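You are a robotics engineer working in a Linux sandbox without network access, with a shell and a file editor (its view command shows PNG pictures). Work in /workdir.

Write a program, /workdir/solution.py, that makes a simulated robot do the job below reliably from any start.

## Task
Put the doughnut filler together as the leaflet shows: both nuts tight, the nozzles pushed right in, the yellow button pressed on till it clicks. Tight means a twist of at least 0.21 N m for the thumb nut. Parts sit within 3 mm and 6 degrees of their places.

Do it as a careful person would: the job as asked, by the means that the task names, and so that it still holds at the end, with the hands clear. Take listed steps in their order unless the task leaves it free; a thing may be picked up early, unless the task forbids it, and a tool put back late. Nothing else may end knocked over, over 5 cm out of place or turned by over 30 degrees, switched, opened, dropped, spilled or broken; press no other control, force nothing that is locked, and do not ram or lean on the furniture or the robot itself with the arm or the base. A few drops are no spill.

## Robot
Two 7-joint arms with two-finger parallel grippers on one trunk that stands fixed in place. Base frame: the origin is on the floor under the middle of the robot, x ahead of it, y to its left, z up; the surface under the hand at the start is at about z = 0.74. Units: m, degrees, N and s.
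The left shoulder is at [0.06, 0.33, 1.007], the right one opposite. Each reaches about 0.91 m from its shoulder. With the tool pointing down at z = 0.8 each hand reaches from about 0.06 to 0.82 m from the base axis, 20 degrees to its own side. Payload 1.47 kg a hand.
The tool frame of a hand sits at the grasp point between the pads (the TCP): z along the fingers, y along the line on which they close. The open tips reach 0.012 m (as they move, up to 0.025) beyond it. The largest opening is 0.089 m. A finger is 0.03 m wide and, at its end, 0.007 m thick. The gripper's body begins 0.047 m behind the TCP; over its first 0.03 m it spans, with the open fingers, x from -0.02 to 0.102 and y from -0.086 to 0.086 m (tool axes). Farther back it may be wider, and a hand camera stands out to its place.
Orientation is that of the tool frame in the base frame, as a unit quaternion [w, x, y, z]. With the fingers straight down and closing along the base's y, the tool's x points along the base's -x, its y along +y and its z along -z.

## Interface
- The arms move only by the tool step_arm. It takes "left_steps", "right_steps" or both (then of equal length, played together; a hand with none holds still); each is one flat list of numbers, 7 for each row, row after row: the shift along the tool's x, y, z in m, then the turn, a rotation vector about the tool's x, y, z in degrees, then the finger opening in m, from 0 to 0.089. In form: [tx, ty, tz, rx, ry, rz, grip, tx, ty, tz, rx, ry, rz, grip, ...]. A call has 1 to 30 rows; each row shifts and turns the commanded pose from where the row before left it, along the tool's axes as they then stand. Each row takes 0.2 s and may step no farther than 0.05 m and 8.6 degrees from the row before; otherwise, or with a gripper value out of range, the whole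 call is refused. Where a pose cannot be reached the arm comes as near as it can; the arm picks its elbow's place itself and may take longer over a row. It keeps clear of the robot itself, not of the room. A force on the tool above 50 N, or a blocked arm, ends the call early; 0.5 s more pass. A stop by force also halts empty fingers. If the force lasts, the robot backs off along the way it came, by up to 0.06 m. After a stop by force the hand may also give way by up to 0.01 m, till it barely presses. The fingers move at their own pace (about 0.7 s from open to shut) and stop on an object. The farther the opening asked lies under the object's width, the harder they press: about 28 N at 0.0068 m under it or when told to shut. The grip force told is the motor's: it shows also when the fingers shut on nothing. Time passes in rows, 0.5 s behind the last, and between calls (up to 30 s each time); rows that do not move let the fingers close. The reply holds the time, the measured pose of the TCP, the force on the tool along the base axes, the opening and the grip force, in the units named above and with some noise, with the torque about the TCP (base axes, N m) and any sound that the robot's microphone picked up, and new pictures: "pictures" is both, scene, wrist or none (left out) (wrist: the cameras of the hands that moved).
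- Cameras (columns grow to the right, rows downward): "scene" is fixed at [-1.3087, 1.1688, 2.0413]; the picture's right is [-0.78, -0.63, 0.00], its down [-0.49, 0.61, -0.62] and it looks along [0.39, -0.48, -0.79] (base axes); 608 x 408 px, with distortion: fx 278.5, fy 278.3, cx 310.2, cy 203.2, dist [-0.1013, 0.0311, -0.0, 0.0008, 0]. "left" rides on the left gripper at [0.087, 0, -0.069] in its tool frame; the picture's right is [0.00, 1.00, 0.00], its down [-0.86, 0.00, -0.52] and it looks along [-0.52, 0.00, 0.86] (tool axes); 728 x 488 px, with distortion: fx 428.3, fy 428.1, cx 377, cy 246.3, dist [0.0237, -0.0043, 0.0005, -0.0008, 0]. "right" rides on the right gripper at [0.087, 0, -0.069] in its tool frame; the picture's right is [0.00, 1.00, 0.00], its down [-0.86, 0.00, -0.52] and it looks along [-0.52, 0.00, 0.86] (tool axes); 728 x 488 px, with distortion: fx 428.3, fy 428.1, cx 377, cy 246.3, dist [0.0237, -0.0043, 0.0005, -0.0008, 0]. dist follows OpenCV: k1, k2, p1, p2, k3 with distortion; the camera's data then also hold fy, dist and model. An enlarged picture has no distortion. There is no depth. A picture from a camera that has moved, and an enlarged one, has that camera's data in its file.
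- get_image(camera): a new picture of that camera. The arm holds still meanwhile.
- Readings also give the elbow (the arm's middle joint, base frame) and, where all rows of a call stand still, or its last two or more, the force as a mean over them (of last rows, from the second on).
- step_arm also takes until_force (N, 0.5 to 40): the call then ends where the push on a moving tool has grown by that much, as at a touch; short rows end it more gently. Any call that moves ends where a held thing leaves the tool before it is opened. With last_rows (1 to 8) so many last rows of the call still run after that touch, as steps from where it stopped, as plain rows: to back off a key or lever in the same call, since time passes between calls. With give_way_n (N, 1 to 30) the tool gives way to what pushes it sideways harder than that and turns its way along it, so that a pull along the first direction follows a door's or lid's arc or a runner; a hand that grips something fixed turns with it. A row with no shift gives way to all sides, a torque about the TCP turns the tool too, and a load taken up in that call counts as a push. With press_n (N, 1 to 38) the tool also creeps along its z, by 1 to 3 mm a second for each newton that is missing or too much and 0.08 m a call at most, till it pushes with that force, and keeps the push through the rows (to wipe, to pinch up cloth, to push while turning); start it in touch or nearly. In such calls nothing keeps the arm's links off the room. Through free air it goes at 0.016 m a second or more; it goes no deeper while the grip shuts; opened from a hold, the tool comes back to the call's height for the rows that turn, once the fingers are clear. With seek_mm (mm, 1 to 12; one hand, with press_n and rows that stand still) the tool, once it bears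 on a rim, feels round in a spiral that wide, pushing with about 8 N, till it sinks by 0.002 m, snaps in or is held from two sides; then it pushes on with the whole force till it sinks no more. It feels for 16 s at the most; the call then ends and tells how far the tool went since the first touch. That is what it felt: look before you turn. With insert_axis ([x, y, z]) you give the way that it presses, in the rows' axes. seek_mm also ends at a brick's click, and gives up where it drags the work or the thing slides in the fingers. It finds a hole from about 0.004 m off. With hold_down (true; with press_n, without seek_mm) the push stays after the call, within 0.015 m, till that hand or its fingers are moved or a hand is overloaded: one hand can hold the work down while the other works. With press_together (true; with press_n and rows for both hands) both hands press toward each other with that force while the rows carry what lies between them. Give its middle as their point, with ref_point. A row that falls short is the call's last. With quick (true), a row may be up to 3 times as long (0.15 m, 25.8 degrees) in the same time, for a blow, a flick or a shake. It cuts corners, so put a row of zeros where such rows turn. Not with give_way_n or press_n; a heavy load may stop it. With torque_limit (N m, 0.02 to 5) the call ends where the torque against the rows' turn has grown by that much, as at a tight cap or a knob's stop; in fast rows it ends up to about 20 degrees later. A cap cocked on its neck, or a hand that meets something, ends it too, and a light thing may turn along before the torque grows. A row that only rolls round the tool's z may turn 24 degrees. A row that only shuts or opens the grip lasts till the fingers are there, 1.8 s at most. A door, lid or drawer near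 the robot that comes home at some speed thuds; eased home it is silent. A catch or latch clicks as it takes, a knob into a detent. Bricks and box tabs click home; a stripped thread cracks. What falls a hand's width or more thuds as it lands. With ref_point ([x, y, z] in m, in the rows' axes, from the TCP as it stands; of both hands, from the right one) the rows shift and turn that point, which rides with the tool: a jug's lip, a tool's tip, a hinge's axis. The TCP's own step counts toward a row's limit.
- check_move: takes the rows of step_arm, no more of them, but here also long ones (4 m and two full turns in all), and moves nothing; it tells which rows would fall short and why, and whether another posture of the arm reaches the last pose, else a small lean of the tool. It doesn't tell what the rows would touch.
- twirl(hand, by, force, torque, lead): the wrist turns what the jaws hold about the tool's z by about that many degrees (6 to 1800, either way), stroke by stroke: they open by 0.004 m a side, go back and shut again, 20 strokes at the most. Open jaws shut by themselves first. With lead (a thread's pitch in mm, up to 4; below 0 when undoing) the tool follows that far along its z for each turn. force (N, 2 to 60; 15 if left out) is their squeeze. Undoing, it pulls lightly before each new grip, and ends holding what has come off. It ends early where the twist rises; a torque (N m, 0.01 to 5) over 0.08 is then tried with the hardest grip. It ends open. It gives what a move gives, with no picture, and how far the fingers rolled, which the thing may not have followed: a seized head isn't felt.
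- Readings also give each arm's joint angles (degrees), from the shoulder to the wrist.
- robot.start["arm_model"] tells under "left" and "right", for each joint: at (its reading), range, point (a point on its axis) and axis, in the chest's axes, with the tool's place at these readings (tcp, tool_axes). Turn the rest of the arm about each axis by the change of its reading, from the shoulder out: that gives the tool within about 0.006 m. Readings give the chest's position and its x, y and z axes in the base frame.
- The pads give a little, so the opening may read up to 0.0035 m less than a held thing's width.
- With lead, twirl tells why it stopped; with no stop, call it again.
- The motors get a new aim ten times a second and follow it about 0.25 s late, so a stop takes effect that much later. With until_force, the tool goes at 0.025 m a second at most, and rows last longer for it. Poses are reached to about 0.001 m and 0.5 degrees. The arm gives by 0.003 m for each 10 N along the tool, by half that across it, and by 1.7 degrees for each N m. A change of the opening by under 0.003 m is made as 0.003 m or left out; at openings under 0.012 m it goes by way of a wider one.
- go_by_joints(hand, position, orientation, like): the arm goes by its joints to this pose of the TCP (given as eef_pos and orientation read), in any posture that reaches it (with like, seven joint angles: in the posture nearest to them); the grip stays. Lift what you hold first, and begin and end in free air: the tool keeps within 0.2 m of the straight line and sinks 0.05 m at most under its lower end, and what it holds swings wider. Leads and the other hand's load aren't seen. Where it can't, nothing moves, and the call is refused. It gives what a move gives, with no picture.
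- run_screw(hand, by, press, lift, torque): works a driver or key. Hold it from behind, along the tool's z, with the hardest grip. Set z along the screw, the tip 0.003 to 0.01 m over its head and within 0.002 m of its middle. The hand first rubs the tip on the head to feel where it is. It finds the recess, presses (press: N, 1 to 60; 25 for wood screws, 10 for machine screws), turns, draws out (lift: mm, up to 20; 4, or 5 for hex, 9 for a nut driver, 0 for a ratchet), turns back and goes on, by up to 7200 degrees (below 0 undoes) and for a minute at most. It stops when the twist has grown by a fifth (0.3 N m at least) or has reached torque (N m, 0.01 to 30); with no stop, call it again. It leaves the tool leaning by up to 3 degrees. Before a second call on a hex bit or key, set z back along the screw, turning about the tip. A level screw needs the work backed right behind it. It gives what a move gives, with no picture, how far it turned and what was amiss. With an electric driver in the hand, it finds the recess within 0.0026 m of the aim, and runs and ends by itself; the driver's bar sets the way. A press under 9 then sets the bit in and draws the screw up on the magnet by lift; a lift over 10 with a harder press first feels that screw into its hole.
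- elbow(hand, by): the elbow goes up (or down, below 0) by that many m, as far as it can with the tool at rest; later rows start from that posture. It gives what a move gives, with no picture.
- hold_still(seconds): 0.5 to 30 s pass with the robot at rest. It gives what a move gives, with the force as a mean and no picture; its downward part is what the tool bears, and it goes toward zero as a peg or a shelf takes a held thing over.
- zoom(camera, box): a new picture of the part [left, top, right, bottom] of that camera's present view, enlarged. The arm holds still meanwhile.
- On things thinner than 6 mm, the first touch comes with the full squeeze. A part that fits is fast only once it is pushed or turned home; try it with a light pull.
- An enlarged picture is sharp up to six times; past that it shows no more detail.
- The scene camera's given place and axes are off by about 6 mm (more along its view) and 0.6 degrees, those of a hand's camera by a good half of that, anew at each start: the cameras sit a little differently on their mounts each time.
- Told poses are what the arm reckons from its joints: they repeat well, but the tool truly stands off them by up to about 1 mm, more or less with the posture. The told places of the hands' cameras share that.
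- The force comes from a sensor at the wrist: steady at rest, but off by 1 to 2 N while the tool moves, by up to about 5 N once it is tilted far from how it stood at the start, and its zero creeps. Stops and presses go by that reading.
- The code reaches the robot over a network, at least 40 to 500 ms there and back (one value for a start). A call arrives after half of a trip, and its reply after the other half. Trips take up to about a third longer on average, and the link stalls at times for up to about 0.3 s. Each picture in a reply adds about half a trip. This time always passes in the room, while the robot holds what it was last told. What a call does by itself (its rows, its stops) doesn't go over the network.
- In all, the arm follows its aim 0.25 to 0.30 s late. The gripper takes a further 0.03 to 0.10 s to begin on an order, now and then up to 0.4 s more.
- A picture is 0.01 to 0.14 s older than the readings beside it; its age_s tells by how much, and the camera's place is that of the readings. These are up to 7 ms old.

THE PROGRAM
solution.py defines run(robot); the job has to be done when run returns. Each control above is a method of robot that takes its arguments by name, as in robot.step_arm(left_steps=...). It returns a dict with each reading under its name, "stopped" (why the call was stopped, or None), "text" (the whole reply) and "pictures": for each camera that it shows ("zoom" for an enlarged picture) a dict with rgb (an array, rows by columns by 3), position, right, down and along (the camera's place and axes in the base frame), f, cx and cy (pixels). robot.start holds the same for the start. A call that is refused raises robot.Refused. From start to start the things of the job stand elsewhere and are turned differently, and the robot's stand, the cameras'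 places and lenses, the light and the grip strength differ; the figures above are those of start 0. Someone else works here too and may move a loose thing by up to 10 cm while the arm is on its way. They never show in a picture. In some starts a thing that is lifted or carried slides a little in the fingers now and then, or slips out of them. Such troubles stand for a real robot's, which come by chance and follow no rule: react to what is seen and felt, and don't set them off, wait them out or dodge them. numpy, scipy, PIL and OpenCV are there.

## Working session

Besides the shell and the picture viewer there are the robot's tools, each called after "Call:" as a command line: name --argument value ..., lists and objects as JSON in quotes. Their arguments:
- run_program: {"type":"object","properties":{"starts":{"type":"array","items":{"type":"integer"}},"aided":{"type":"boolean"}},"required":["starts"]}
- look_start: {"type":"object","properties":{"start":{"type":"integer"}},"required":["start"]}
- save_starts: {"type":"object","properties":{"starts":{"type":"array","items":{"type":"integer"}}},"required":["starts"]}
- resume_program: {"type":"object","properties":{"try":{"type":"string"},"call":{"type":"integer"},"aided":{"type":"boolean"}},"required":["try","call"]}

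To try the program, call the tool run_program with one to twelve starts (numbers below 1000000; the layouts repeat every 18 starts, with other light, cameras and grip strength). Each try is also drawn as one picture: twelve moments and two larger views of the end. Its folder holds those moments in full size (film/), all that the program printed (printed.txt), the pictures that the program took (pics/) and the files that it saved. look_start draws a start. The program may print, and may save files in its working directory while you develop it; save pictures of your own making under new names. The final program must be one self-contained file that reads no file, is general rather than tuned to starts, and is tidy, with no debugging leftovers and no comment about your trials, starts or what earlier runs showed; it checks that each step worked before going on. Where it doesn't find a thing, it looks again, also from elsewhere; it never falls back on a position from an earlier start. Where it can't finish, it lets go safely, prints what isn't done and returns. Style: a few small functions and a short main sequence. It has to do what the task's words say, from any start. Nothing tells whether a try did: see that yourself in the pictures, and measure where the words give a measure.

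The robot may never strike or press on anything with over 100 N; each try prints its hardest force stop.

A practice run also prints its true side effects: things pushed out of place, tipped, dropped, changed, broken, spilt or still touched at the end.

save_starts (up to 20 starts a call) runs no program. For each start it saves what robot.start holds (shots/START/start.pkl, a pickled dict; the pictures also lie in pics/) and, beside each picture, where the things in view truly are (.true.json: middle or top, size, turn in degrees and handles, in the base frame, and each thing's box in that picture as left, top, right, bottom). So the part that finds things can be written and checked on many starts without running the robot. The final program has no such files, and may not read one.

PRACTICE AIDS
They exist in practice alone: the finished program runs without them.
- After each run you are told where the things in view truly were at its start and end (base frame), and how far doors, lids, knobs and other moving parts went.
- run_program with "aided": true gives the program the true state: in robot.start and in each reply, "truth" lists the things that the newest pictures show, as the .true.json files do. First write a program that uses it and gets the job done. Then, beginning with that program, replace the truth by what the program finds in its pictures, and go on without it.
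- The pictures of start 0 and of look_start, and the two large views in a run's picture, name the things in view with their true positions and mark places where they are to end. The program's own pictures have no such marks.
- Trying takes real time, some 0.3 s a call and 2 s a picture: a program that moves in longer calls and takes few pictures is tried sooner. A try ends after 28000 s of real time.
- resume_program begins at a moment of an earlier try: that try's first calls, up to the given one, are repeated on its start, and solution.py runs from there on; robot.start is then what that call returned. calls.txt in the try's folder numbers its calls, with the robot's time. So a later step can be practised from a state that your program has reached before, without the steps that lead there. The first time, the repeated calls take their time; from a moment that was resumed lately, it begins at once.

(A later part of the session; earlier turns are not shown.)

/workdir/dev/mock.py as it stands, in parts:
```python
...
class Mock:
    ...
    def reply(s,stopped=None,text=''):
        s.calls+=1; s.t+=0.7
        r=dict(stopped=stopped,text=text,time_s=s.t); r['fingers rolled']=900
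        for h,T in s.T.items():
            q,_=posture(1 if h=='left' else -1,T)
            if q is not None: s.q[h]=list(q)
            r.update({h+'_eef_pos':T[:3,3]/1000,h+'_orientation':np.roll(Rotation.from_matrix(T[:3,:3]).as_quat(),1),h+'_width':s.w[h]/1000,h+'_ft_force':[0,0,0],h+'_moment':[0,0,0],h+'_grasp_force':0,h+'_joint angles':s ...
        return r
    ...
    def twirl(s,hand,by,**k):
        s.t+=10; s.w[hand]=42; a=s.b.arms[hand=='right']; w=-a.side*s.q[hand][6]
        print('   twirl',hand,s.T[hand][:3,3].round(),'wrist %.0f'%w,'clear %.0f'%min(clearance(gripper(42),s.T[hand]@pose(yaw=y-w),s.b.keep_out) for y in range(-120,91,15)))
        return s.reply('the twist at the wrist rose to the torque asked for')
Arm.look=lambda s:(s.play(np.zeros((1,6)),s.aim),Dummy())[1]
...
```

Call:
run_program --starts '[224,236,237,238,239,240,241,242,243,244,245,246]'

```text
start 224: the program ran to its end; ended at 2330 s after 785 calls; force stops 0; side effects: none; picture: runs/041_start224/film.png
truly, at the start (base frame, m): doughnut filler base middle [0.644, 0.091, 0.804], turned -48.0 degrees; drip pan middle [0.564, -0.162, 0.772], turned -90.0 degrees; pump block middle [0.752, 0.368, 0.783], turned -90.0 degrees; red valve middle [0.567, -0.292, 0.775], turned -90.0 degrees; green sleeve middle [0.642, -0.292, 0.778], turned -90.0 degrees; gasket middle [0.564, 0.368, 0.771], turned -90.0 degrees; head plate middle [0.656, 0.368, 0.782], turned -90.0 degrees; custard hopper middle [0.787, -0.419, 0.781], turned -124.0 degrees; hopper lid middle [0.797, -0.142, 0.78], turned -90.0 degrees; plunger middle [0.702, -0.242, 0.792], turned -90.0 degrees; filling nozzle middle [0.832, 0.438, 0.779], turned 0.0 degrees; filling nozzle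 middle [0.832, 0.31, 0.779], turned 0.0 degrees; thumb nut middle [0.642, -0.122, 0.77], turned -90.0 degrees; thumb nut middle [0.642, -0.197, 0.77], turned -90.0 degrees; plunger button middle [0.7, -0.162, 0.776], turned -90.0 degrees; drying board middle [0.692, -0.212, 0.751], turned -90.0 degrees
truly, at the end (base frame, m): doughnut filler base middle [0.613, 0.091, 0.804], turned -46.0 degrees; drip pan middle [0.584, 0.063, 0.778], turned -46.0 degrees; pump block middle [0.642, 0.118, 0.821], turned -47.0 degrees; red valve middle [0.618, 0.144, 0.839], turned -46.0 degrees; green sleeve middle [0.67, 0.09, 0.842], turned -43.0 degrees; gasket middle [0.642, 0.118, 0.843], turned -46.0 degrees; head plate middle [0.642, 0.119, 0.857], turned -46.0 degrees; custard hopper middle [0.619, 0.143, 0.924], turned 2.0 degrees; hopper lid middle [0.619, 0.143, 1.007], turned -62.0 degrees; plunger middle [0.67, 0.09, 0.874], turned -67.0 degrees; filling nozzle middle [0.625, 0.058, 0.812], turned -45.0 degrees; filling nozzle middle [0.581, 0.104, 0.812], turned -44.0 degrees; thumb nut middle [0.587, 0.175, 0.868], turned -79.0 degrees; thumb nut middle [0.696, 0.062, 0.868], turned -97.0 degrees; plunger button middle [0.67, 0.09, 0.925], turned -76.0 degrees
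sleeve: the right hand did not arrive
gasket: the gasket slipped out of the fingers
hopper: the hopper is not where it was
hopper: the hopper is not between the fingers
hopper: the hopper does not go on

start 236: the program ran to its end; ended at 1480 s after 488 calls; force stops 0; side effects: none; picture: runs/041_start236/film.png
truly, at the start (base frame, m): doughnut filler base middle [0.41, -0.022, 0.804], turned -108.0 degrees; drip pan middle [0.265, -0.262, 0.772], turned -92.0 degrees; pump block middle [0.472, 0.281, 0.783], turned -89.0 degrees; green sleeve middle [0.339, -0.394, 0.778], turned -92.0 degrees; gasket middle [0.284, 0.276, 0.771], turned -89.0 degrees; head plate middle [0.376, 0.278, 0.782], turned -89.0 degrees; custard hopper middle [0.495, -0.389, 0.817], turned -92.0 degrees; hopper lid middle [0.499, -0.249, 0.78], turned -92.0 degrees; plunger middle [0.401, -0.346, 0.792], turned -92.0 degrees; filling nozzle middle [0.55, 0.352, 0.779], turned 1.0 degrees; filling nozzle middle [0.553, 0.224, 0.779], turned 1.0 degrees; thumb nut middle [0.344, -0.224, 0.77], turned -92.0 degrees; thumb nut middle [0.342, -0.299, 0.77], turned -92.0 degrees; plunger button middle [0.401, -0.266, 0.776], turned -92.0 degrees; drying board middle [0.392, -0.316, 0.751], turned -92.0 degrees; leaflet middle [0.737, 0.223, 0.873], turned -84.0 degrees
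truly, at the end (base frame, m): doughnut filler base middle [0.409, -0.022, 0.804], turned -108.0 degrees; drip pan middle [0.371, -0.01, 0.778], turned 72.0 degrees; pump block middle [0.447, -0.034, 0.821], turned -108.0 degrees; red valve middle [0.458, -0.002, 0.839], turned -117.0 degrees; green sleeve middle [0.435, -0.073, 0.842], turned 3.0 degrees; gasket middle [0.447, -0.036, 0.843], turned -108.0 degrees; head plate middle [0.447, -0.035, 0.857], turned -108.0 degrees; custard hopper middle [0.459, -0.003, 0.924], turned 131.0 degrees; hopper lid middle [0.459, -0.003, 1.007], turned 162.0 degrees; plunger middle [0.436, -0.073, 0.874], turned -78.0 degrees; filling nozzle middle [0.386, -0.048, 0.812], turned -108.0 degrees; filling nozzle middle [0.406, 0.013, 0.812], turned -108.0 degrees; thumb nut middle [0.472, 0.039, 0.868], turned -127.0 degrees; thumb nut middle [0.423, -0.109, 0.868], turned -116.0 degrees; plunger button middle [0.436, -0.073, 0.925], turned -77.0 degrees; checked napkin middle [0.342, 0.533, 0.758], its own corners [[0.418, 0.596, 0.741], [0.347, 0.54, 0.741], [0.391, 0.427, 0.741], [0.231, 0.581, 0.741]], 29% lying open
valve: the valve slipped out of the fingers
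plate: the plate slipped out of the fingers
plate: the plate slipped out of the fingers

start 237: the program ran to its end; ended at 1301 s after 446 calls; force stops 0; side effects: none; picture: runs/041_start237/film.png
truly, at the start (base frame, m): doughnut filler base middle [0.597, -0.125, 0.804], turned -179.0 degrees; drip pan middle [0.452, -0.362, 0.772], turned -88.0 degrees; pump block middle [0.653, 0.124, 0.783], turned -84.0 degrees; red valve middle [0.46, -0.492, 0.775], turned -88.0 degrees; green sleeve middle [0.535, -0.489, 0.778], turned -88.0 degrees; gasket middle [0.466, 0.104, 0.771], turned -84.0 degrees; head plate middle [0.558, 0.114, 0.782], turned -84.0 degrees; custard hopper middle [0.689, -0.474, 0.817], turned -88.0 degrees; hopper lid middle [0.685, -0.334, 0.78], turned -88.0 degrees; plunger middle [0.593, -0.437, 0.792], turned -88.0 degrees; filling nozzle middle [0.725, 0.202, 0.779], turned 6.0 degrees; filling nozzle middle [0.739, 0.075, 0.779], turned 6.0 degrees; thumb nut middle [0.529, -0.319, 0.77], turned -88.0 degrees; thumb nut middle [0.532, -0.394, 0.77], turned -88.0 degrees; plunger button middle [0.588, -0.358, 0.776], turned -88.0 degrees; drying board middle [0.593, 0.118, 0.761], turned -84.0 degrees
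truly, at the end (base frame, m): doughnut filler base middle [0.596, -0.125, 0.804], turned -179.0 degrees; drip pan middle [0.596, -0.085, 0.778], turned -179.0 degrees; pump block middle [0.598, -0.165, 0.821], turned -179.0 degrees; red valve middle [0.632, -0.165, 0.839], turned -104.0 degrees; green sleeve middle [0.558, -0.166, 0.842], turned -110.0 degrees; gasket middle [0.597, -0.164, 0.843], turned -179.0 degrees; head plate middle [0.597, -0.166, 0.857], turned -179.0 degrees; custard hopper middle [0.63, -0.165, 0.924], turned 46.0 degrees; hopper lid middle [0.63, -0.164, 1.007], turned 46.0 degrees; plunger middle [0.558, -0.166, 0.874], turned 61.0 degrees; filling nozzle middle [0.566, -0.112, 0.812], turned -178.0 degrees; filling nozzle middle [0.63, -0.111, 0.813], turned -178.0 degrees; thumb nut middle [0.675, -0.163, 0.868], turned -150.0 degrees; thumb nut middle [0.519, -0.167, 0.868], turned -98.0 degrees; plunger button middle [0.558, -0.166, 0.925], turned 62.0 degrees; drying board middle [0.582, -0.408, 0.751], turned -88.0 degrees
truly, parts that move: cream mailer left front ear turns from 90 (shut) to 0 (open) degrees: -0 at the start, -0 to -0 on the way, -0 at the end; cream mailer front wall turns from 90 (shut) to 0 (open) degrees: 0 at the start, 0 to 0 on the way, 0 at the end
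gasket: the gasket does not sit in its place

start 238: the program ran to its end; ended at 1295 s after 436 calls; force stops 0; side effects: none; picture: runs/041_start238/film.png
truly, at the start (base frame, m): doughnut filler base middle [0.606, 0.436, 0.804], turned 15.0 degrees; drip pan middle [0.515, 0.199, 0.772], turned -99.0 degrees; pump block middle [0.718, 0.713, 0.783], turned -94.0 degrees; green sleeve middle [0.572, 0.059, 0.778], turned -99.0 degrees; gasket middle [0.531, 0.727, 0.771], turned -94.0 degrees; head plate middle [0.623, 0.72, 0.782], turned -94.0 degrees; custard hopper middle [0.727, 0.045, 0.817], turned -99.0 degrees; hopper lid middle [0.748, 0.183, 0.78], turned -99.0 degrees; plunger middle [0.639, 0.099, 0.792], turned -99.0 degrees; filling nozzle middle [0.794, 0.649, 0.779], turned -4.0 degrees; thumb nut middle [0.598, 0.227, 0.77], turned -99.0 degrees; thumb nut middle [0.587, 0.153, 0.77], turned -99.0 degrees; plunger button middle [0.649, 0.178, 0.776], turned -99.0 degrees
truly, at the end (base frame, m): doughnut filler base middle [0.606, 0.436, 0.804], turned 15.0 degrees; drip pan middle [0.615, 0.398, 0.778], turned 15.0 degrees; pump block middle [0.596, 0.475, 0.821], turned 16.0 degrees; head plate middle [0.596, 0.476, 0.857], turned 15.0 degrees; custard hopper middle [0.562, 0.467, 0.924], turned 90.0 degrees; hopper lid middle [0.562, 0.467, 1.007], turned 75.0 degrees; thumb nut middle [0.52, 0.455, 0.868], turned 0.0 degrees
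truly, parts that move: cream mailer front wall turns from 90 (shut) to 0 (open) degrees: 0 at the start, 0 to 0 on the way, 0 at the end; cream mailer left inner wall turns from 90 (shut) to 0 (open) degrees: 0 at the start, 0 to 0 on the way, 0 at the end; cream mailer left outer wall turns from 90 (shut) to 0 (open) degrees: -0 at the start, -0 to -0 on the way, -0 at the end

start 239: the program ran to its end; ended at 1379 s after 483 calls; force stops 0; side effects: none; picture: runs/041_start239/film.png
truly, at the start (base frame, m): doughnut filler base middle [0.695, 0.076, 0.804], turned -104.0 degrees; drip pan middle [0.553, -0.184, 0.772], turned -91.0 degrees; pump block middle [0.748, 0.362, 0.783], turned -93.0 degrees; red valve middle [0.554, -0.314, 0.775], turned -91.0 degrees; green sleeve middle [0.629, -0.315, 0.778], turned -91.0 degrees; gasket middle [0.561, 0.372, 0.771], turned -93.0 degrees; head plate middle [0.653, 0.367, 0.782], turned -93.0 degrees; custard hopper middle [0.784, -0.307, 0.817], turned -91.0 degrees; hopper lid middle [0.786, -0.167, 0.78], turned -91.0 degrees; plunger middle [0.69, -0.266, 0.792], turned -91.0 degrees; filling nozzle middle [0.832, 0.428, 0.779], turned -3.0 degrees; filling nozzle middle [0.825, 0.3, 0.779], turned -3.0 degrees; thumb nut middle [0.631, -0.145, 0.77], turned -91.0 degrees; thumb nut middle [0.63, -0.22, 0.77], turned -91.0 degrees; plunger button middle [0.689, -0.186, 0.776], turned -91.0 degrees; drying board middle [0.68, -0.236, 0.751], turned -91.0 degrees
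truly, at the end (base frame, m): doughnut filler base middle [0.632, 0.084, 0.804], turned -107.0 degrees; drip pan middle [0.594, 0.096, 0.778], turned -107.0 degrees; pump block middle [0.671, 0.072, 0.821], turned -107.0 degrees; red valve middle [0.68, 0.104, 0.839], turned -63.0 degrees; green sleeve middle [0.659, 0.035, 0.842], turned -54.0 degrees; gasket middle [0.67, 0.073, 0.843], turned -108.0 degrees; head plate middle [0.67, 0.073, 0.857], turned -107.0 degrees; custard hopper middle [0.679, 0.106, 0.924], turned -63.0 degrees; hopper lid middle [0.68, 0.106, 1.007], turned -75.0 degrees; filling nozzle middle [0.61, 0.058, 0.812], turned -105.0 degrees; filling nozzle middle [0.628, 0.118, 0.812], turned -105.0 degrees; thumb nut middle [0.693, 0.147, 0.868], turned -79.0 degrees; thumb nut middle [0.647, -0.002, 0.868], turned -121.0 degrees; plunger button middle [0.658, 0.035, 0.925], turned -76.0 degrees
base: the base slipped out of the fingers

start 240: the program ran to its end; ended at 1117 s after 391 calls; force stops 0; side effects: none; picture: runs/041_start240/film.png
truly, at the start (base frame, m): doughnut filler base middle [0.39, -0.078, 0.804], turned -175.0 degrees; drip pan middle [0.321, -0.331, 0.772], turned -96.0 degrees; pump block middle [0.538, 0.215, 0.783], turned -79.0 degrees; green sleeve middle [0.385, -0.468, 0.778], turned -96.0 degrees; gasket middle [0.353, 0.178, 0.771], turned -79.0 degrees; head plate middle [0.444, 0.196, 0.782], turned -79.0 degrees; custard hopper middle [0.54, -0.475, 0.817], turned -96.0 degrees; hopper lid middle [0.555, -0.335, 0.78], turned -96.0 degrees; plunger middle [0.45, -0.425, 0.792], turned -96.0 degrees; filling nozzle middle [0.602, 0.299, 0.779], turned 11.0 degrees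; filling nozzle middle [0.628, 0.174, 0.779], turned 11.0 degrees; thumb nut middle [0.403, -0.299, 0.77], turned -96.0 degrees; thumb nut middle [0.395, -0.374, 0.77], turned -96.0 degrees; plunger button middle [0.456, -0.345, 0.776], turned -96.0 degrees; drying board middle [0.443, -0.394, 0.751], turned -96.0 degrees; drying board middle [0.479, 0.204, 0.761], turned -79.0 degrees
truly, at the end (base frame, m): doughnut filler base middle [0.39, -0.078, 0.804], turned -175.0 degrees; drip pan middle [0.386, -0.038, 0.778], turned -175.0 degrees; pump block middle [0.394, -0.117, 0.821], turned -175.0 degrees; green sleeve middle [0.353, -0.121, 0.842], turned -84.0 degrees; gasket middle [0.393, -0.117, 0.843], turned -175.0 degrees; head plate middle [0.393, -0.118, 0.857], turned -175.0 degrees; custard hopper middle [0.426, -0.115, 0.924], turned 155.0 degrees; hopper lid middle [0.426, -0.115, 1.007], turned 157.0 degrees; plunger middle [0.353, -0.121, 0.874], turned 170.0 degrees; filling nozzle middle [0.358, -0.066, 0.812], turned -175.0 degrees; filling nozzle middle [0.421, -0.06, 0.812], turned -174.0 degrees; thumb nut middle [0.471, -0.111, 0.868], turned 138.0 degrees; thumb nut middle [0.316, -0.124, 0.868], turned -63.0 degrees; plunger button middle [0.353, -0.121, 0.925], turned -40.0 degrees; checked napkin middle [0.392, 0.483, 0.758], its own corners [[0.468, 0.546, 0.741], [0.397, 0.49, 0.741], [0.441, 0.377, 0.741], [0.282, 0.531, 0.741]], 29% lying open
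truly, parts that move: cream mailer left front ear turns from 90 (shut) to 0 (open) degrees: -0 at the start, -0 to -0 on the way, -0 at the end; cream mailer front wall turns from 90 (shut) to 0 (open) degrees: 0 at the start, 0 to 0 on the way, 0 at the end

start 241: the program ran to its end; ended at 1313 s after 460 calls; force stops 0; side effects: none; picture: runs/041_start241/film.png
truly, at the start (base frame, m): doughnut filler base middle [0.688, 0.061, 0.804], turned -119.0 degrees; drip pan middle [0.559, -0.194, 0.772], turned -86.0 degrees; pump block middle [0.768, 0.363, 0.783], turned -89.0 degrees; red valve middle [0.571, -0.323, 0.775], turned -86.0 degrees; green sleeve middle [0.646, -0.318, 0.778], turned -86.0 degrees; gasket middle [0.58, 0.361, 0.771], turned -89.0 degrees; head plate middle [0.672, 0.362, 0.782], turned -89.0 degrees; custard hopper middle [0.799, -0.297, 0.817], turned -86.0 degrees; hopper lid middle [0.79, -0.158, 0.78], turned -86.0 degrees; plunger middle [0.702, -0.264, 0.792], turned -86.0 degrees; filling nozzle middle [0.847, 0.434, 0.779], turned 1.0 degrees; filling nozzle middle [0.849, 0.306, 0.779], turned 1.0 degrees; thumb nut middle [0.634, -0.149, 0.77], turned -86.0 degrees; thumb nut middle [0.639, -0.223, 0.77], turned -86.0 degrees; plunger button middle [0.694, -0.184, 0.776], turned -86.0 degrees
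truly, at the end (base frame, m): doughnut filler base middle [0.635, 0.071, 0.804], turned -120.0 degrees; drip pan middle [0.601, 0.091, 0.778], turned 59.0 degrees; pump block middle [0.669, 0.05, 0.821], turned -121.0 degrees; red valve middle [0.686, 0.079, 0.839], turned -61.0 degrees; green sleeve middle [0.649, 0.016, 0.842], turned 29.0 degrees; gasket middle [0.669, 0.051, 0.843], turned -121.0 degrees; head plate middle [0.669, 0.05, 0.857], turned -121.0 degrees; custard hopper middle [0.687, 0.08, 0.924], turned -61.0 degrees; hopper lid middle [0.688, 0.08, 1.007], turned -76.0 degrees; plunger middle [0.649, 0.017, 0.874], turned -58.0 degrees; filling nozzle middle [0.606, 0.051, 0.812], turned -119.0 degrees; filling nozzle middle [0.639, 0.106, 0.812], turned -119.0 degrees; thumb nut middle [0.709, 0.118, 0.868], turned -78.0 degrees; thumb nut middle [0.63, -0.016, 0.868], turned -62.0 degrees; plunger button middle [0.649, 0.017, 0.925], turned -75.0 degrees
base: the base slipped out of the fingers

start 242: the program ran to its end; ended at 1498 s after 487 calls; force stops 0; side effects: none; picture: runs/041_start242/film.png
truly, at the start (base frame, m): doughnut filler base middle [0.644, 0.091, 0.804], turned -48.0 degrees; drip pan middle [0.564, -0.162, 0.772], turned -90.0 degrees; pump block middle [0.752, 0.368, 0.783], turned -90.0 degrees; red valve middle [0.567, -0.292, 0.775], turned -90.0 degrees; green sleeve middle [0.642, -0.292, 0.778], turned -90.0 degrees; gasket middle [0.564, 0.368, 0.771], turned -90.0 degrees; head plate middle [0.656, 0.368, 0.782], turned -90.0 degrees; custard hopper middle [0.787, -0.419, 0.781], turned -124.0 degrees; hopper lid middle [0.797, -0.142, 0.78], turned -90.0 degrees; plunger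 middle [0.702, -0.242, 0.792], turned -90.0 degrees; filling nozzle middle [0.832, 0.438, 0.779], turned 0.0 degrees; filling nozzle middle [0.832, 0.31, 0.779], turned 0.0 degrees; thumb nut middle [0.642, -0.122, 0.77], turned -90.0 degrees; thumb nut middle [0.642, -0.197, 0.77], turned -90.0 degrees; plunger button middle [0.7, -0.162, 0.776], turned -90.0 degrees; drying board middle [0.692, 0.368, 0.761], turned -90.0 degrees
truly, at the end (base frame, m): doughnut filler base middle [0.613, 0.091, 0.804], turned -46.0 degrees; drip pan middle [0.584, 0.064, 0.778], turned 134.0 degrees; pump block middle [0.642, 0.119, 0.821], turned -46.0 degrees; red valve middle [0.618, 0.144, 0.839], turned -47.0 degrees; green sleeve middle [0.67, 0.09, 0.842], turned -58.0 degrees; gasket middle [0.641, 0.119, 0.843], turned -46.0 degrees; head plate middle [0.641, 0.119, 0.857], turned -46.0 degrees; custard hopper middle [0.618, 0.144, 0.924], turned -10.0 degrees; hopper lid middle [0.619, 0.144, 1.007], turned -60.0 degrees; plunger middle [0.67, 0.09, 0.874], turned -62.0 degrees; filling nozzle middle [0.625, 0.059, 0.812], turned -44.0 degrees; filling nozzle middle [0.581, 0.105, 0.812], turned -45.0 degrees; thumb nut middle [0.587, 0.175, 0.868], turned -75.0 degrees; thumb nut middle [0.695, 0.062, 0.868], turned -93.0 degrees; plunger button middle [0.67, 0.09, 0.925], turned -77.0 degrees
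block: the block is not where it was
hopper: the hopper is not where it was

start 243: the program ran to its end; ended at 1180 s after 417 calls; force stops 0; side effects: none; picture: runs/041_start243/film.png
truly, at the start (base frame, m): doughnut filler base middle [0.536, 0.288, 0.804], turned -155.0 degrees; drip pan middle [0.45, 0.006, 0.772], turned -91.0 degrees; pump block middle [0.634, 0.569, 0.783], turned -91.0 degrees; red valve middle [0.451, -0.124, 0.775], turned -91.0 degrees; green sleeve middle [0.526, -0.126, 0.778], turned -91.0 degrees; gasket middle [0.446, 0.573, 0.771], turned -91.0 degrees; head plate middle [0.538, 0.571, 0.782], turned -91.0 degrees; custard hopper middle [0.681, -0.118, 0.817], turned -91.0 degrees; hopper lid middle [0.683, 0.021, 0.78], turned -91.0 degrees; plunger middle [0.587, -0.077, 0.792], turned -91.0 degrees; filling nozzle middle [0.715, 0.637, 0.779], turned -1.0 degrees; filling nozzle middle [0.713, 0.509, 0.779], turned -1.0 degrees; thumb nut middle [0.529, 0.044, 0.77], turned -91.0 degrees; thumb nut middle [0.528, -0.031, 0.77], turned -91.0 degrees; plunger button middle [0.586, 0.003, 0.776], turned -91.0 degrees; drying board middle [0.577, -0.047, 0.751], turned -91.0 degrees
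truly, at the end (base frame, m): doughnut filler base middle [0.536, 0.288, 0.804], turned -155.0 degrees; drip pan middle [0.52, 0.324, 0.778], turned 25.0 degrees; pump block middle [0.554, 0.251, 0.821], turned -155.0 degrees; green sleeve middle [0.517, 0.234, 0.842], turned -5.0 degrees; head plate middle [0.554, 0.251, 0.857], turned -155.0 degrees; custard hopper middle [0.584, 0.265, 0.924], turned 85.0 degrees; hopper lid middle [0.584, 0.266, 1.007], turned 129.0 degrees; plunger middle [0.517, 0.234, 0.874], turned -138.0 degrees; filling nozzle middle [0.503, 0.287, 0.812], turned -155.0 degrees; filling nozzle middle [0.561, 0.314, 0.812], turned -155.0 degrees; thumb nut middle [0.624, 0.284, 0.868], turned -89.0 degrees; thumb nut middle [0.482, 0.219, 0.868], turned -169.0 degrees; plunger button middle [0.517, 0.234, 0.925], turned 25.0 degrees

start 244: the program ran to its end; ended at 1249 s after 452 calls; force stops 0; side effects: none; picture: runs/041_start244/film.png
truly, at the start (base frame, m): doughnut filler base middle [0.636, -0.009, 0.804], turned -79.0 degrees; drip pan middle [0.553, -0.294, 0.772], turned -77.0 degrees; pump block middle [0.724, 0.277, 0.783], turned -91.0 degrees; red valve middle [0.584, -0.42, 0.775], turned -77.0 degrees; green sleeve middle [0.657, -0.404, 0.778], turned -77.0 degrees; gasket middle [0.536, 0.279, 0.771], turned -91.0 degrees; head plate middle [0.628, 0.278, 0.782], turned -91.0 degrees; custard hopper middle [0.747, -0.452, 0.813], turned 91.0 degrees; hopper lid middle [0.776, -0.224, 0.78], turned -77.0 degrees; plunger middle [0.705, -0.342, 0.792], turned -77.0 degrees; filling nozzle middle [0.803, 0.217, 0.779], turned -1.0 degrees; thumb nut middle [0.62, -0.238, 0.77],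 turned -77.0 degrees; thumb nut middle [0.637, -0.311, 0.77], turned -77.0 degrees; plunger button middle [0.686, -0.265, 0.776], turned -77.0 degrees; drying board middle [0.664, 0.278, 0.761], turned -91.0 degrees
truly, at the end (base frame, m): doughnut filler base middle [0.636, -0.009, 0.804], turned -79.0 degrees; drip pan middle [0.598, -0.016, 0.778], turned 101.0 degrees; pump block middle [0.676, -0.002, 0.821], turned -79.0 degrees; red valve middle [0.67, 0.032, 0.839], turned -34.0 degrees; green sleeve middle [0.683, -0.04, 0.842], turned -171.0 degrees; gasket middle [0.675, -0.002, 0.843], turned -79.0 degrees; head plate middle [0.675, -0.001, 0.857], turned -79.0 degrees; custard hopper middle [0.668, 0.032, 0.924], turned 132.0 degrees; hopper lid middle [0.668, 0.031, 1.007], turned -63.0 degrees; plunger middle [0.683, -0.04, 0.874], turned -48.0 degrees; filling nozzle middle [0.63, -0.043, 0.812], turned -77.0 degrees; filling nozzle middle [0.617, 0.018, 0.812], turned -76.0 degrees; thumb nut middle [0.66, 0.075, 0.868], turned -63.0 degrees; thumb nut middle [0.691, -0.078, 0.868], turned -17.0 degrees; plunger button middle [0.683, -0.04, 0.925], turned -64.0 degrees
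sleeve: the fingers met something on the way to the sleeve
hopper: the hopper is not where it was

start 245: the program ran to its end; ended at 1210 s after 401 calls; force stops 0; side effects: none; picture: runs/041_start245/film.png
truly, at the start (base frame, m): doughnut filler base middle [0.399, 0.001, 0.804], turned 3.0 degrees; drip pan middle [0.323, -0.238, 0.772], turned -97.0 degrees; pump block middle [0.537, 0.262, 0.783], turned -84.0 degrees; red valve middle [0.309, -0.367, 0.775], turned -97.0 degrees; green sleeve middle [0.384, -0.376, 0.778], turned -97.0 degrees; gasket middle [0.35, 0.241, 0.771], turned -84.0 degrees; head plate middle [0.442, 0.251, 0.782], turned -84.0 degrees; custard hopper middle [0.539, -0.386, 0.817], turned -97.0 degrees; hopper lid middle [0.557, -0.247, 0.78], turned -97.0 degrees; plunger middle [0.45, -0.334, 0.792], turned -97.0 degrees; filling nozzle middle [0.609, 0.34, 0.779], turned 6.0 degrees; filling nozzle middle [0.623, 0.213, 0.779], turned 6.0 degrees; thumb nut middle [0.405, -0.208, 0.77], turned -97.0 degrees; thumb nut middle [0.396, -0.282, 0.77], turned -97.0 degrees; plunger button middle [0.458, -0.255, 0.776], turned -97.0 degrees; drying board middle [0.444, -0.303, 0.751], turned -97.0 degrees
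truly, at the end (base frame, m): doughnut filler base middle [0.399, 0.001, 0.804], turned 3.0 degrees; drip pan middle [0.402, -0.038, 0.778], turned -177.0 degrees; pump block middle [0.398, 0.042, 0.821], turned 3.0 degrees; red valve middle [0.365, 0.04, 0.839], turned 153.0 degrees; green sleeve middle [0.438, 0.044, 0.842], turned 16.0 degrees; gasket middle [0.398, 0.041, 0.843], turned 3.0 degrees; head plate middle [0.398, 0.041, 0.857], turned 3.0 degrees; custard hopper middle [0.364, 0.039, 0.924], turned 19.0 degrees; hopper lid middle [0.364, 0.04, 1.007], turned 127.0 degrees; plunger middle [0.438, 0.044, 0.874], turned -102.0 degrees; filling nozzle middle [0.434, -0.01, 0.812], turned 4.0 degrees; filling nozzle middle [0.368, -0.014, 0.812], turned 3.0 degrees; thumb nut middle [0.319, 0.037, 0.868], turned -60.0 degrees; thumb nut middle [0.475, 0.045, 0.868], turned -6.0 degrees; plunger button middle [0.438, 0.044, 0.925], turned -146.0 degrees; checked napkin middle [0.392, 0.583, 0.758], its own corners [[0.468, 0.646, 0.741], [0.397, 0.59, 0.741], [0.441, 0.477, 0.741], [0.281, 0.631, 0.741]], 29% lying open
truly, parts that move: cream mailer front wall turns from 90 (shut) to 0 (open) degrees: 0 at the start, 0 to 0 on the way, 0 at the end

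start 246: the program ran to its end; ended at 1748 s after 506 calls; force stops 0; side effects: none; picture: runs/041_start246/film.png
truly, at the start (base frame, m): doughnut filler base middle [0.547, 0.076, 0.804], turned -115.0 degrees; drip pan middle [0.473, -0.197, 0.772], turned -94.0 degrees; pump block middle [0.669, 0.369, 0.783], turned -89.0 degrees; red valve middle [0.467, -0.327, 0.775], turned -94.0 degrees; green sleeve middle [0.542, -0.332, 0.778], turned -94.0 degrees; gasket middle [0.481, 0.367, 0.771], turned -89.0 degrees; head plate middle [0.573, 0.368, 0.782], turned -89.0 degrees; custard hopper middle [0.697, -0.332, 0.817], turned -94.0 degrees; hopper lid middle [0.707, -0.192, 0.78], turned -94.0 degrees; plunger middle [0.605, -0.286, 0.792], turned -94.0 degrees; filling nozzle middle [0.749, 0.439, 0.779], turned 1.0 degrees; filling nozzle middle [0.75, 0.311, 0.779], turned 1.0 degrees; thumb nut middle [0.553, -0.162, 0.77], turned -94.0 degrees; thumb nut middle [0.548, -0.237, 0.77], turned -94.0 degrees; plunger button middle [0.608, -0.206, 0.776], turned -94.0 degrees; drying board middle [0.597, -0.255, 0.751], turned -94.0 degrees
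truly, at the end (base frame, m): doughnut filler base middle [0.547, 0.076, 0.804], turned -115.0 degrees; drip pan middle [0.51, 0.092, 0.778], turned -115.0 degrees; pump block middle [0.583, 0.059, 0.821], turned -115.0 degrees; head plate middle [0.584, 0.059, 0.857], turned -115.0 degrees; custard hopper middle [0.598, 0.091, 0.924], turned -40.0 degrees; hopper lid middle [0.598, 0.091, 1.007], turned -69.0 degrees; plunger middle [0.567, 0.022, 0.874], turned 96.0 degrees; filling nozzle middle [0.52, 0.052, 0.812], turned -114.0 degrees; filling nozzle middle [0.548, 0.111, 0.812], turned -114.0 degrees; thumb nut middle [0.616, 0.13, 0.868], turned 65.0 degrees; thumb nut middle [0.55, -0.011, 0.868], turned 153.0 degrees; plunger button middle [0.567, 0.022, 0.925], turned 37.0 degrees
button: the button is not where it was
lid: the filler is not where it was
```

```bash
cd /workdir; for s in 239 241; do echo "#### $s"; sed -n '/== survey/,/== pan/p' runs/041_start$s/notes.txt | grep -v "   find [0-9]" | cut -c1-230; done; echo "#### 224 sleeve"; sed -n '/== sleeve/,/SETBACK/p' runs/041_start224/notes.txt | cut -c1-250; echo "#### 246 lid"; sed -n '/== lid/,$p' runs/041_start246/notes.txt | grep -v "   find [0-9]" | cut -c1-200; grep -c "swing by halves\|rise by joints" runs/041_*/notes.txt | tr '\n' ' '; grep -h "twirled.*stop" runs/041_*/notes.txt | sed 's/ at .*//; s/.*twirled//' | sed 's/the twist at the wrist rose to the torque asked for/T/; s/fingers rolled//; s/| strokes//; s/| stopped//' | tr '\n' ';'
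```

```text
#### 239
[31 71s] == survey 02:10:51 cpu 31
[31 71s] pull room 110.94346488378247 {0: 5, 15: 4, 30: 1, 45: 0}
[34 107s] pick base left lean 12 view 14 q 0.58 moved [-0.2   0.2  -0.    0.06  0.    0.  ]
[37 111s]   gripped 58.3 27.7 force [ 1.3 -1.   1.8] off [-0.36 -0.06 -0.06  0.13  0.06  0.15]
[38 114s] SETBACK the base slipped out of the fingers [ 653.31   79.21  740.   -104.14    0.      0.  ]
[48 131s]   find known base [15, 16, 17] [0.83]
[48 131s]   FIND base 0.83 round [653.31  79.21] at [658.89  82.85 803.5 ] [-104.39    0.      0.  ]
[48 131s] pull room 73.8911834723928 {0: 1, 15: 0}
[51 167s] pick base left lean 12 view 18 q 0.58 moved [-0.14 -0.05 -0.   -0.07  0.   -0.  ]
[54 171s]   gripped 58.3 28.2 force [ 1.6 -0.5  0. ] off [ 0.47  0.17 -0.22 -0.26 -0.06  0.45]
[55 173s]   pulled None [16.  -1.8 -2.4] 58.0 [-4.17  8.71  2.35  0.03  0.23  1.2 ]
[57 177s]   go: off by 9.0
[66 192s]   find known base [19, 20, 21] [0.84]
[66 192s]   FIND base 0.84 round [638.39  85.65] at [637.59  86.67 803.5 ] [-104.29    0.      0.  ]
[66 192s] pull room 52.48352750710827 {0: 0}
[66 192s] == pan 02:21:43 cpu 279
#### 241
[31 78s] == survey 02:11:01 cpu 30
[31 78s] pull room 72.22242390079919 {0: 5, 15: 4, 30: 1, 45: 0}
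[34 113s] pick base left lean 12 view 14 q 0.58 moved [-0.1  -0.56  0.   -0.02 -0.   -0.  ]
[37 118s]   gripped 58.3 28.3 force [ 0.8 -1.1 -0.5] off [ 0.25  0.14 -0.12 -0.21  0.08 -0.05]
[38 121s] SETBACK the base slipped out of the fingers [ 644.57   60.53  740.   -118.6     0.      0.  ]
[48 138s]   find known base [15, 16, 17] [0.83]
[48 138s]   FIND base 0.83 round [644.57  60.53] at [655.5   67.45 803.5 ] [-119.53   -0.     -0.  ]
[48 138s] pull room 40.257404630472934 {0: 1, 15: 0}
[51 175s] pick base left lean 12 view 18 q 0.57 moved [-0.13 -0.35  0.    0.01 -0.   -0.  ]
[54 180s]   gripped 58.3 27.7 force [ 1.8 -0.8 -0.1] off [ 0.53 -0.02 -0.05  0.06 -0.11 -0.04]
[55 181s]   pulled None [14.6 -1.1 -0.8] 58.0 [-5.89  5.42  3.32 -0.34  0.58  0.44]
[57 185s]   go: off by 8.2
[66 201s]   find known base [19, 20, 21] [0.84]
[66 201s]   FIND base 0.84 round [633.15  68.66] at [634.81  71.28 803.5 ] [-120.34   -0.     -0.  ]
[66 201s] pull room 19.748954886968235 {0: 0}
[66 201s] == pan 02:21:00 cpu 230
#### 224 sleeve
[124 353s] == sleeve 02:20:20 cpu 131
[127 363s] pick sleeve right lean 15 view 40 q 0.81 moved [ 0.33  0.13  0.   -0.   -0.    0.  ]
[130 368s]   gripped 25.2 21.1 force [-0.1 -0.1  0.1] off [-0.21 -0.58  0.23  0.02  0.06 -0.14]
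[131 369s]   held view 41 q 0.49 side [-0.   -0.17 -0.   -0.1  -0.   -0.  ] seen [ 2.21 -0.32 -2.49 -0.01 -0.64  0.11]
[132 371s]   lifted 25.2 force [ 0.   0.  -0.6]
[134 378s]   carried [ 97. 114. 119. 119. 114. 129. 196. 196.] off 0.8  [29.  45.7  8.9 60.8 -4.9 58.7 -7.2]
[135 379s]   machine view [42] q 0.65 moved [0.23 0.08 0.48 0.05]
[135 379s]   host moved [-0.08  0.04 -0.    0.03]
[135 379s]   hold view 42 q 0.47 0.63 slid 1.1 [-0.46 -0.08  1.03 -0.03  0.01 -0.07]
[137 383s]   machine view [42, 43] q 0.61 moved [ 0.03 -0.15  0.21 -0.03]
[137 383s]   host moved [-0.09  0.02 -0.    0.01]
[137 383s]   hold view 43 q 0.56 0.62 slid 0.9 [-0.6  -0.13  0.6  -0.    0.04  0.05]
[139 388s]   lowered True short 13.8 off [ 0.73  0.11  0.2  -0.14  0.43 -0.18] [0.  0.1 0.5] [-0.02, -0.02, -0.01] 
[140 397s]   sought True short 7.5 off [-5.34  0.87 -1.43  0.09  1.13  0.26] [-1.1 -0.7  0.5] [-0.03, 0.03, -0.01] 
[141 398s]   lowered True short 7.5 off [-5.41  0.8  -1.45  0.22  1.08  0.14] [-0.3 -0.2 -0.2] [-0.02, 0.01, -0.01] 
[142 404s]   sought True short 6.9 off [-7.67  0.06 -2.06  0.15  2.59 -0.46] [ 0.3  0.1 -0.4] [0.0, -0.02, -0.02] 
[143 405s]   lowered True short 6.8 off [-7.6   0.13 -2.05  0.05  2.58 -0.45] [ 0.3  0.3 -0.1] [0.01, -0.05, -0.01] 
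[144 414s]   sought True short 6.6 off [-5.96  0.24 -1.6  -0.16  2.67 -0.84] [ 0.   0.  -0.3] [0.02, -0.08, -0.01] 
[147 418s]   carried [197.] off 0.2  [28.8 46.2  9.2 59.7 -5.  59.8 -7.7]
[148 419s]   machine view [44] q 0.56 moved [ 0.32  0.77 -0.22 -0.11]
[148 419s]   host moved [-0.01  0.02 -0.   -0.01]
[148 419s]   searched fingers q 0.49 0.60
[148 419s]   hold view 44 q 0.14 0.49 slid 7.7 [-4.36 -0.24  0.52 -0.06 14.95 -0.17]
[149 423s]   go: off by 13.9
[150 424s]   go: off by 13.4
[151 425s]   go: off by 13.3
[152 426s] SETBACK the right hand did not arrive [670.92  92.63 875.54 -45.96   0.07   6.87]
#### 246 lid
[399 1219s] == lid 02:39:42 cpu 119
[403 1228s] pick lid right lean 15 view 94 q 0.44 moved [ 0.04 -0.24  0.    0.    0.    0.  ]
[406 1234s]   gripped 27.599999999999998 28.0 force [0.5 0.4 0. ] off [-0.3  -0.06  0.85 -0.12 -0.   -0.06]
[407 1234s]   held view 95 q 0.45 side [-0.    0.13 -0.    1.67 -0.    0.  ] seen [ 0.75  0.11 -1.21 -0.06 -0.61 -0.25]
[408 1236s]   lifted 27.599999999999998 force [ 0.4  0.4 -1. ]
[410 1242s]   carried [ 93.  96. 171. 246. 321. 321. 321. 321.] off 1.4  [33.4 30.5  7.6 65.  -5.6 69.8  3.9]
[411 1243s]   machine view [96] q 0.64 moved [-0.18 -0.32  0.36 -0.49]
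[411 1243s]   host moved [ 0. -0.  0. -0.]
[411 1243s]   hold view 96 q 0.36 0.46 slid 0.4 [ 0.1  -0.36 -0.12 -0.05 -0.1  -0.1 ]
[413 1248s]   lowered False short -0.8 off [-0.14 -0.39 -0.04  0.05  0.09  0.04] [0.5 0.7 1.2] [-0.05, 0.13, 0.01] 
[416 1251s]   machine view [97] q 0.21 moved [-0.11  0.04 -1.1   0.29]
[416 1251s] SETBACK the filler is not where it was [598.26  89.68 990.11 -70.42  -0.    -0.  ]
[426 1278s]   find known base [98, 99, 100] [0.47]
[435 1323s]   find known base [101, 102, 103, 104] [0.42]
[435 1323s]   FIND base 0.42 round [546.82  75.09] at [547.9   76.13 803.5 ] [-114.65    0.      0.  ]
[442 1370s]   find known base [105, 106, 107] [0.49]
[451 1416s]   find known base [108, 109, 110, 111] [0.42]
[451 1416s]   FIND base 0.42 round [503.78  58.41] at [547.78  76.25 803.5 ] [-114.69    0.      0.  ]
[458 1462s]   find known base [112, 113, 114] [0.42]
[467 1509s]   find known base [115, 116, 117, 118] [0.42]
[467 1509s]   FIND base 0.42 round [703.54  52.35] at [547.78  76.09 803.5 ] [-114.67    0.      0.  ]
[474 1555s]   find known base [119, 120, 121] [0.49]
[483 1601s]   find known base [122, 123, 124, 125] [0.42]
[483 1601s]   FIND base 0.42 round [508.28 273.86] at [547.93  76.2  803.5 ] [-114.68    0.      0.  ]
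[490 1647s]   find known lid [126, 127, 128] [0.51 0.51 0.11]
[499 1697s]   find known lid [129, 130, 131, 132] [0.59 0.59 0.09]
[499 1697s]   FIND lid 0.59 round [598.26  89.68] at [ 598.17   91.15 1009.45] [-39.92  -0.02  -0.05]
[505 1743s]   machine view [133, 134, 135] q 0.50 moved [ 0.1   0.27 -0.54 -0.1 ]
[505 1743s]   base alone q 0.63 moved [-0.5   0.14 -0.    0.29]
[505 1743s]   placed view [133, 134, 135] q 0.55 misfit [0.88 1.69 0.19]
[506 1748s] == end 02:51:18 cpu 446
runs/041_start224/notes.txt:0 runs/041_start236/notes.txt:0 runs/041_start237/notes.txt:0 runs/041_start238/notes.txt:0 runs/041_start239/notes.txt:0 runs/041_start240/notes.txt:0 runs/041_start241/notes.txt:0 runs/041_start242/notes.txt:0 runs/041_start243/notes.txt:0 runs/041_start244/notes.txt:0 runs/041_start245/notes.txt:0 runs/041_start246/notes.txt:0  180 2207 : 132.0 : 3 : the twist; 180 825 : 115.0 : 3 : the twist; 180 2224 : 109.0 : 3 : the twist; 180 917 : 40.0 : 2 : the twist; 180 2349 : 1.0 : 2 : the twist; 180 1141 : 86.0 : 3 : the twist; 180 2272 : 62.0 : 3 : the twist; 180 750 : 40.0 : 2 : the twist; 180 2243 : 132.0 : 3 : the twist; 180 673 : 133.0 : 3 : the twist; 180 2275 : 83.0 : 3 : the twist; 180 796 : 84.0 : 3 : the twist; 180 2195 : 146.0 : 3 : the twist; 180 975 : 86.0 : 3 : the twist; 180 2208 : 132.0 : 3 : the twist; 180 900 : 30.0 : 2 : the twist; 180 2214 : 133.0 : 3 : the twist; 180 960 : 85.0 : 3 : the twist; 180 2322 : 21.0 : 2 : the twist; 180 824 : 91.0 : 3 : the twist; 180 2305 : 40.0 : 2 : the twist; 180 842 : 138.0 : 3 : the twist; 180 2182 : 132.0 : 3 : the twist; 180 929 : 62.0 : 3 : the twist;
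```

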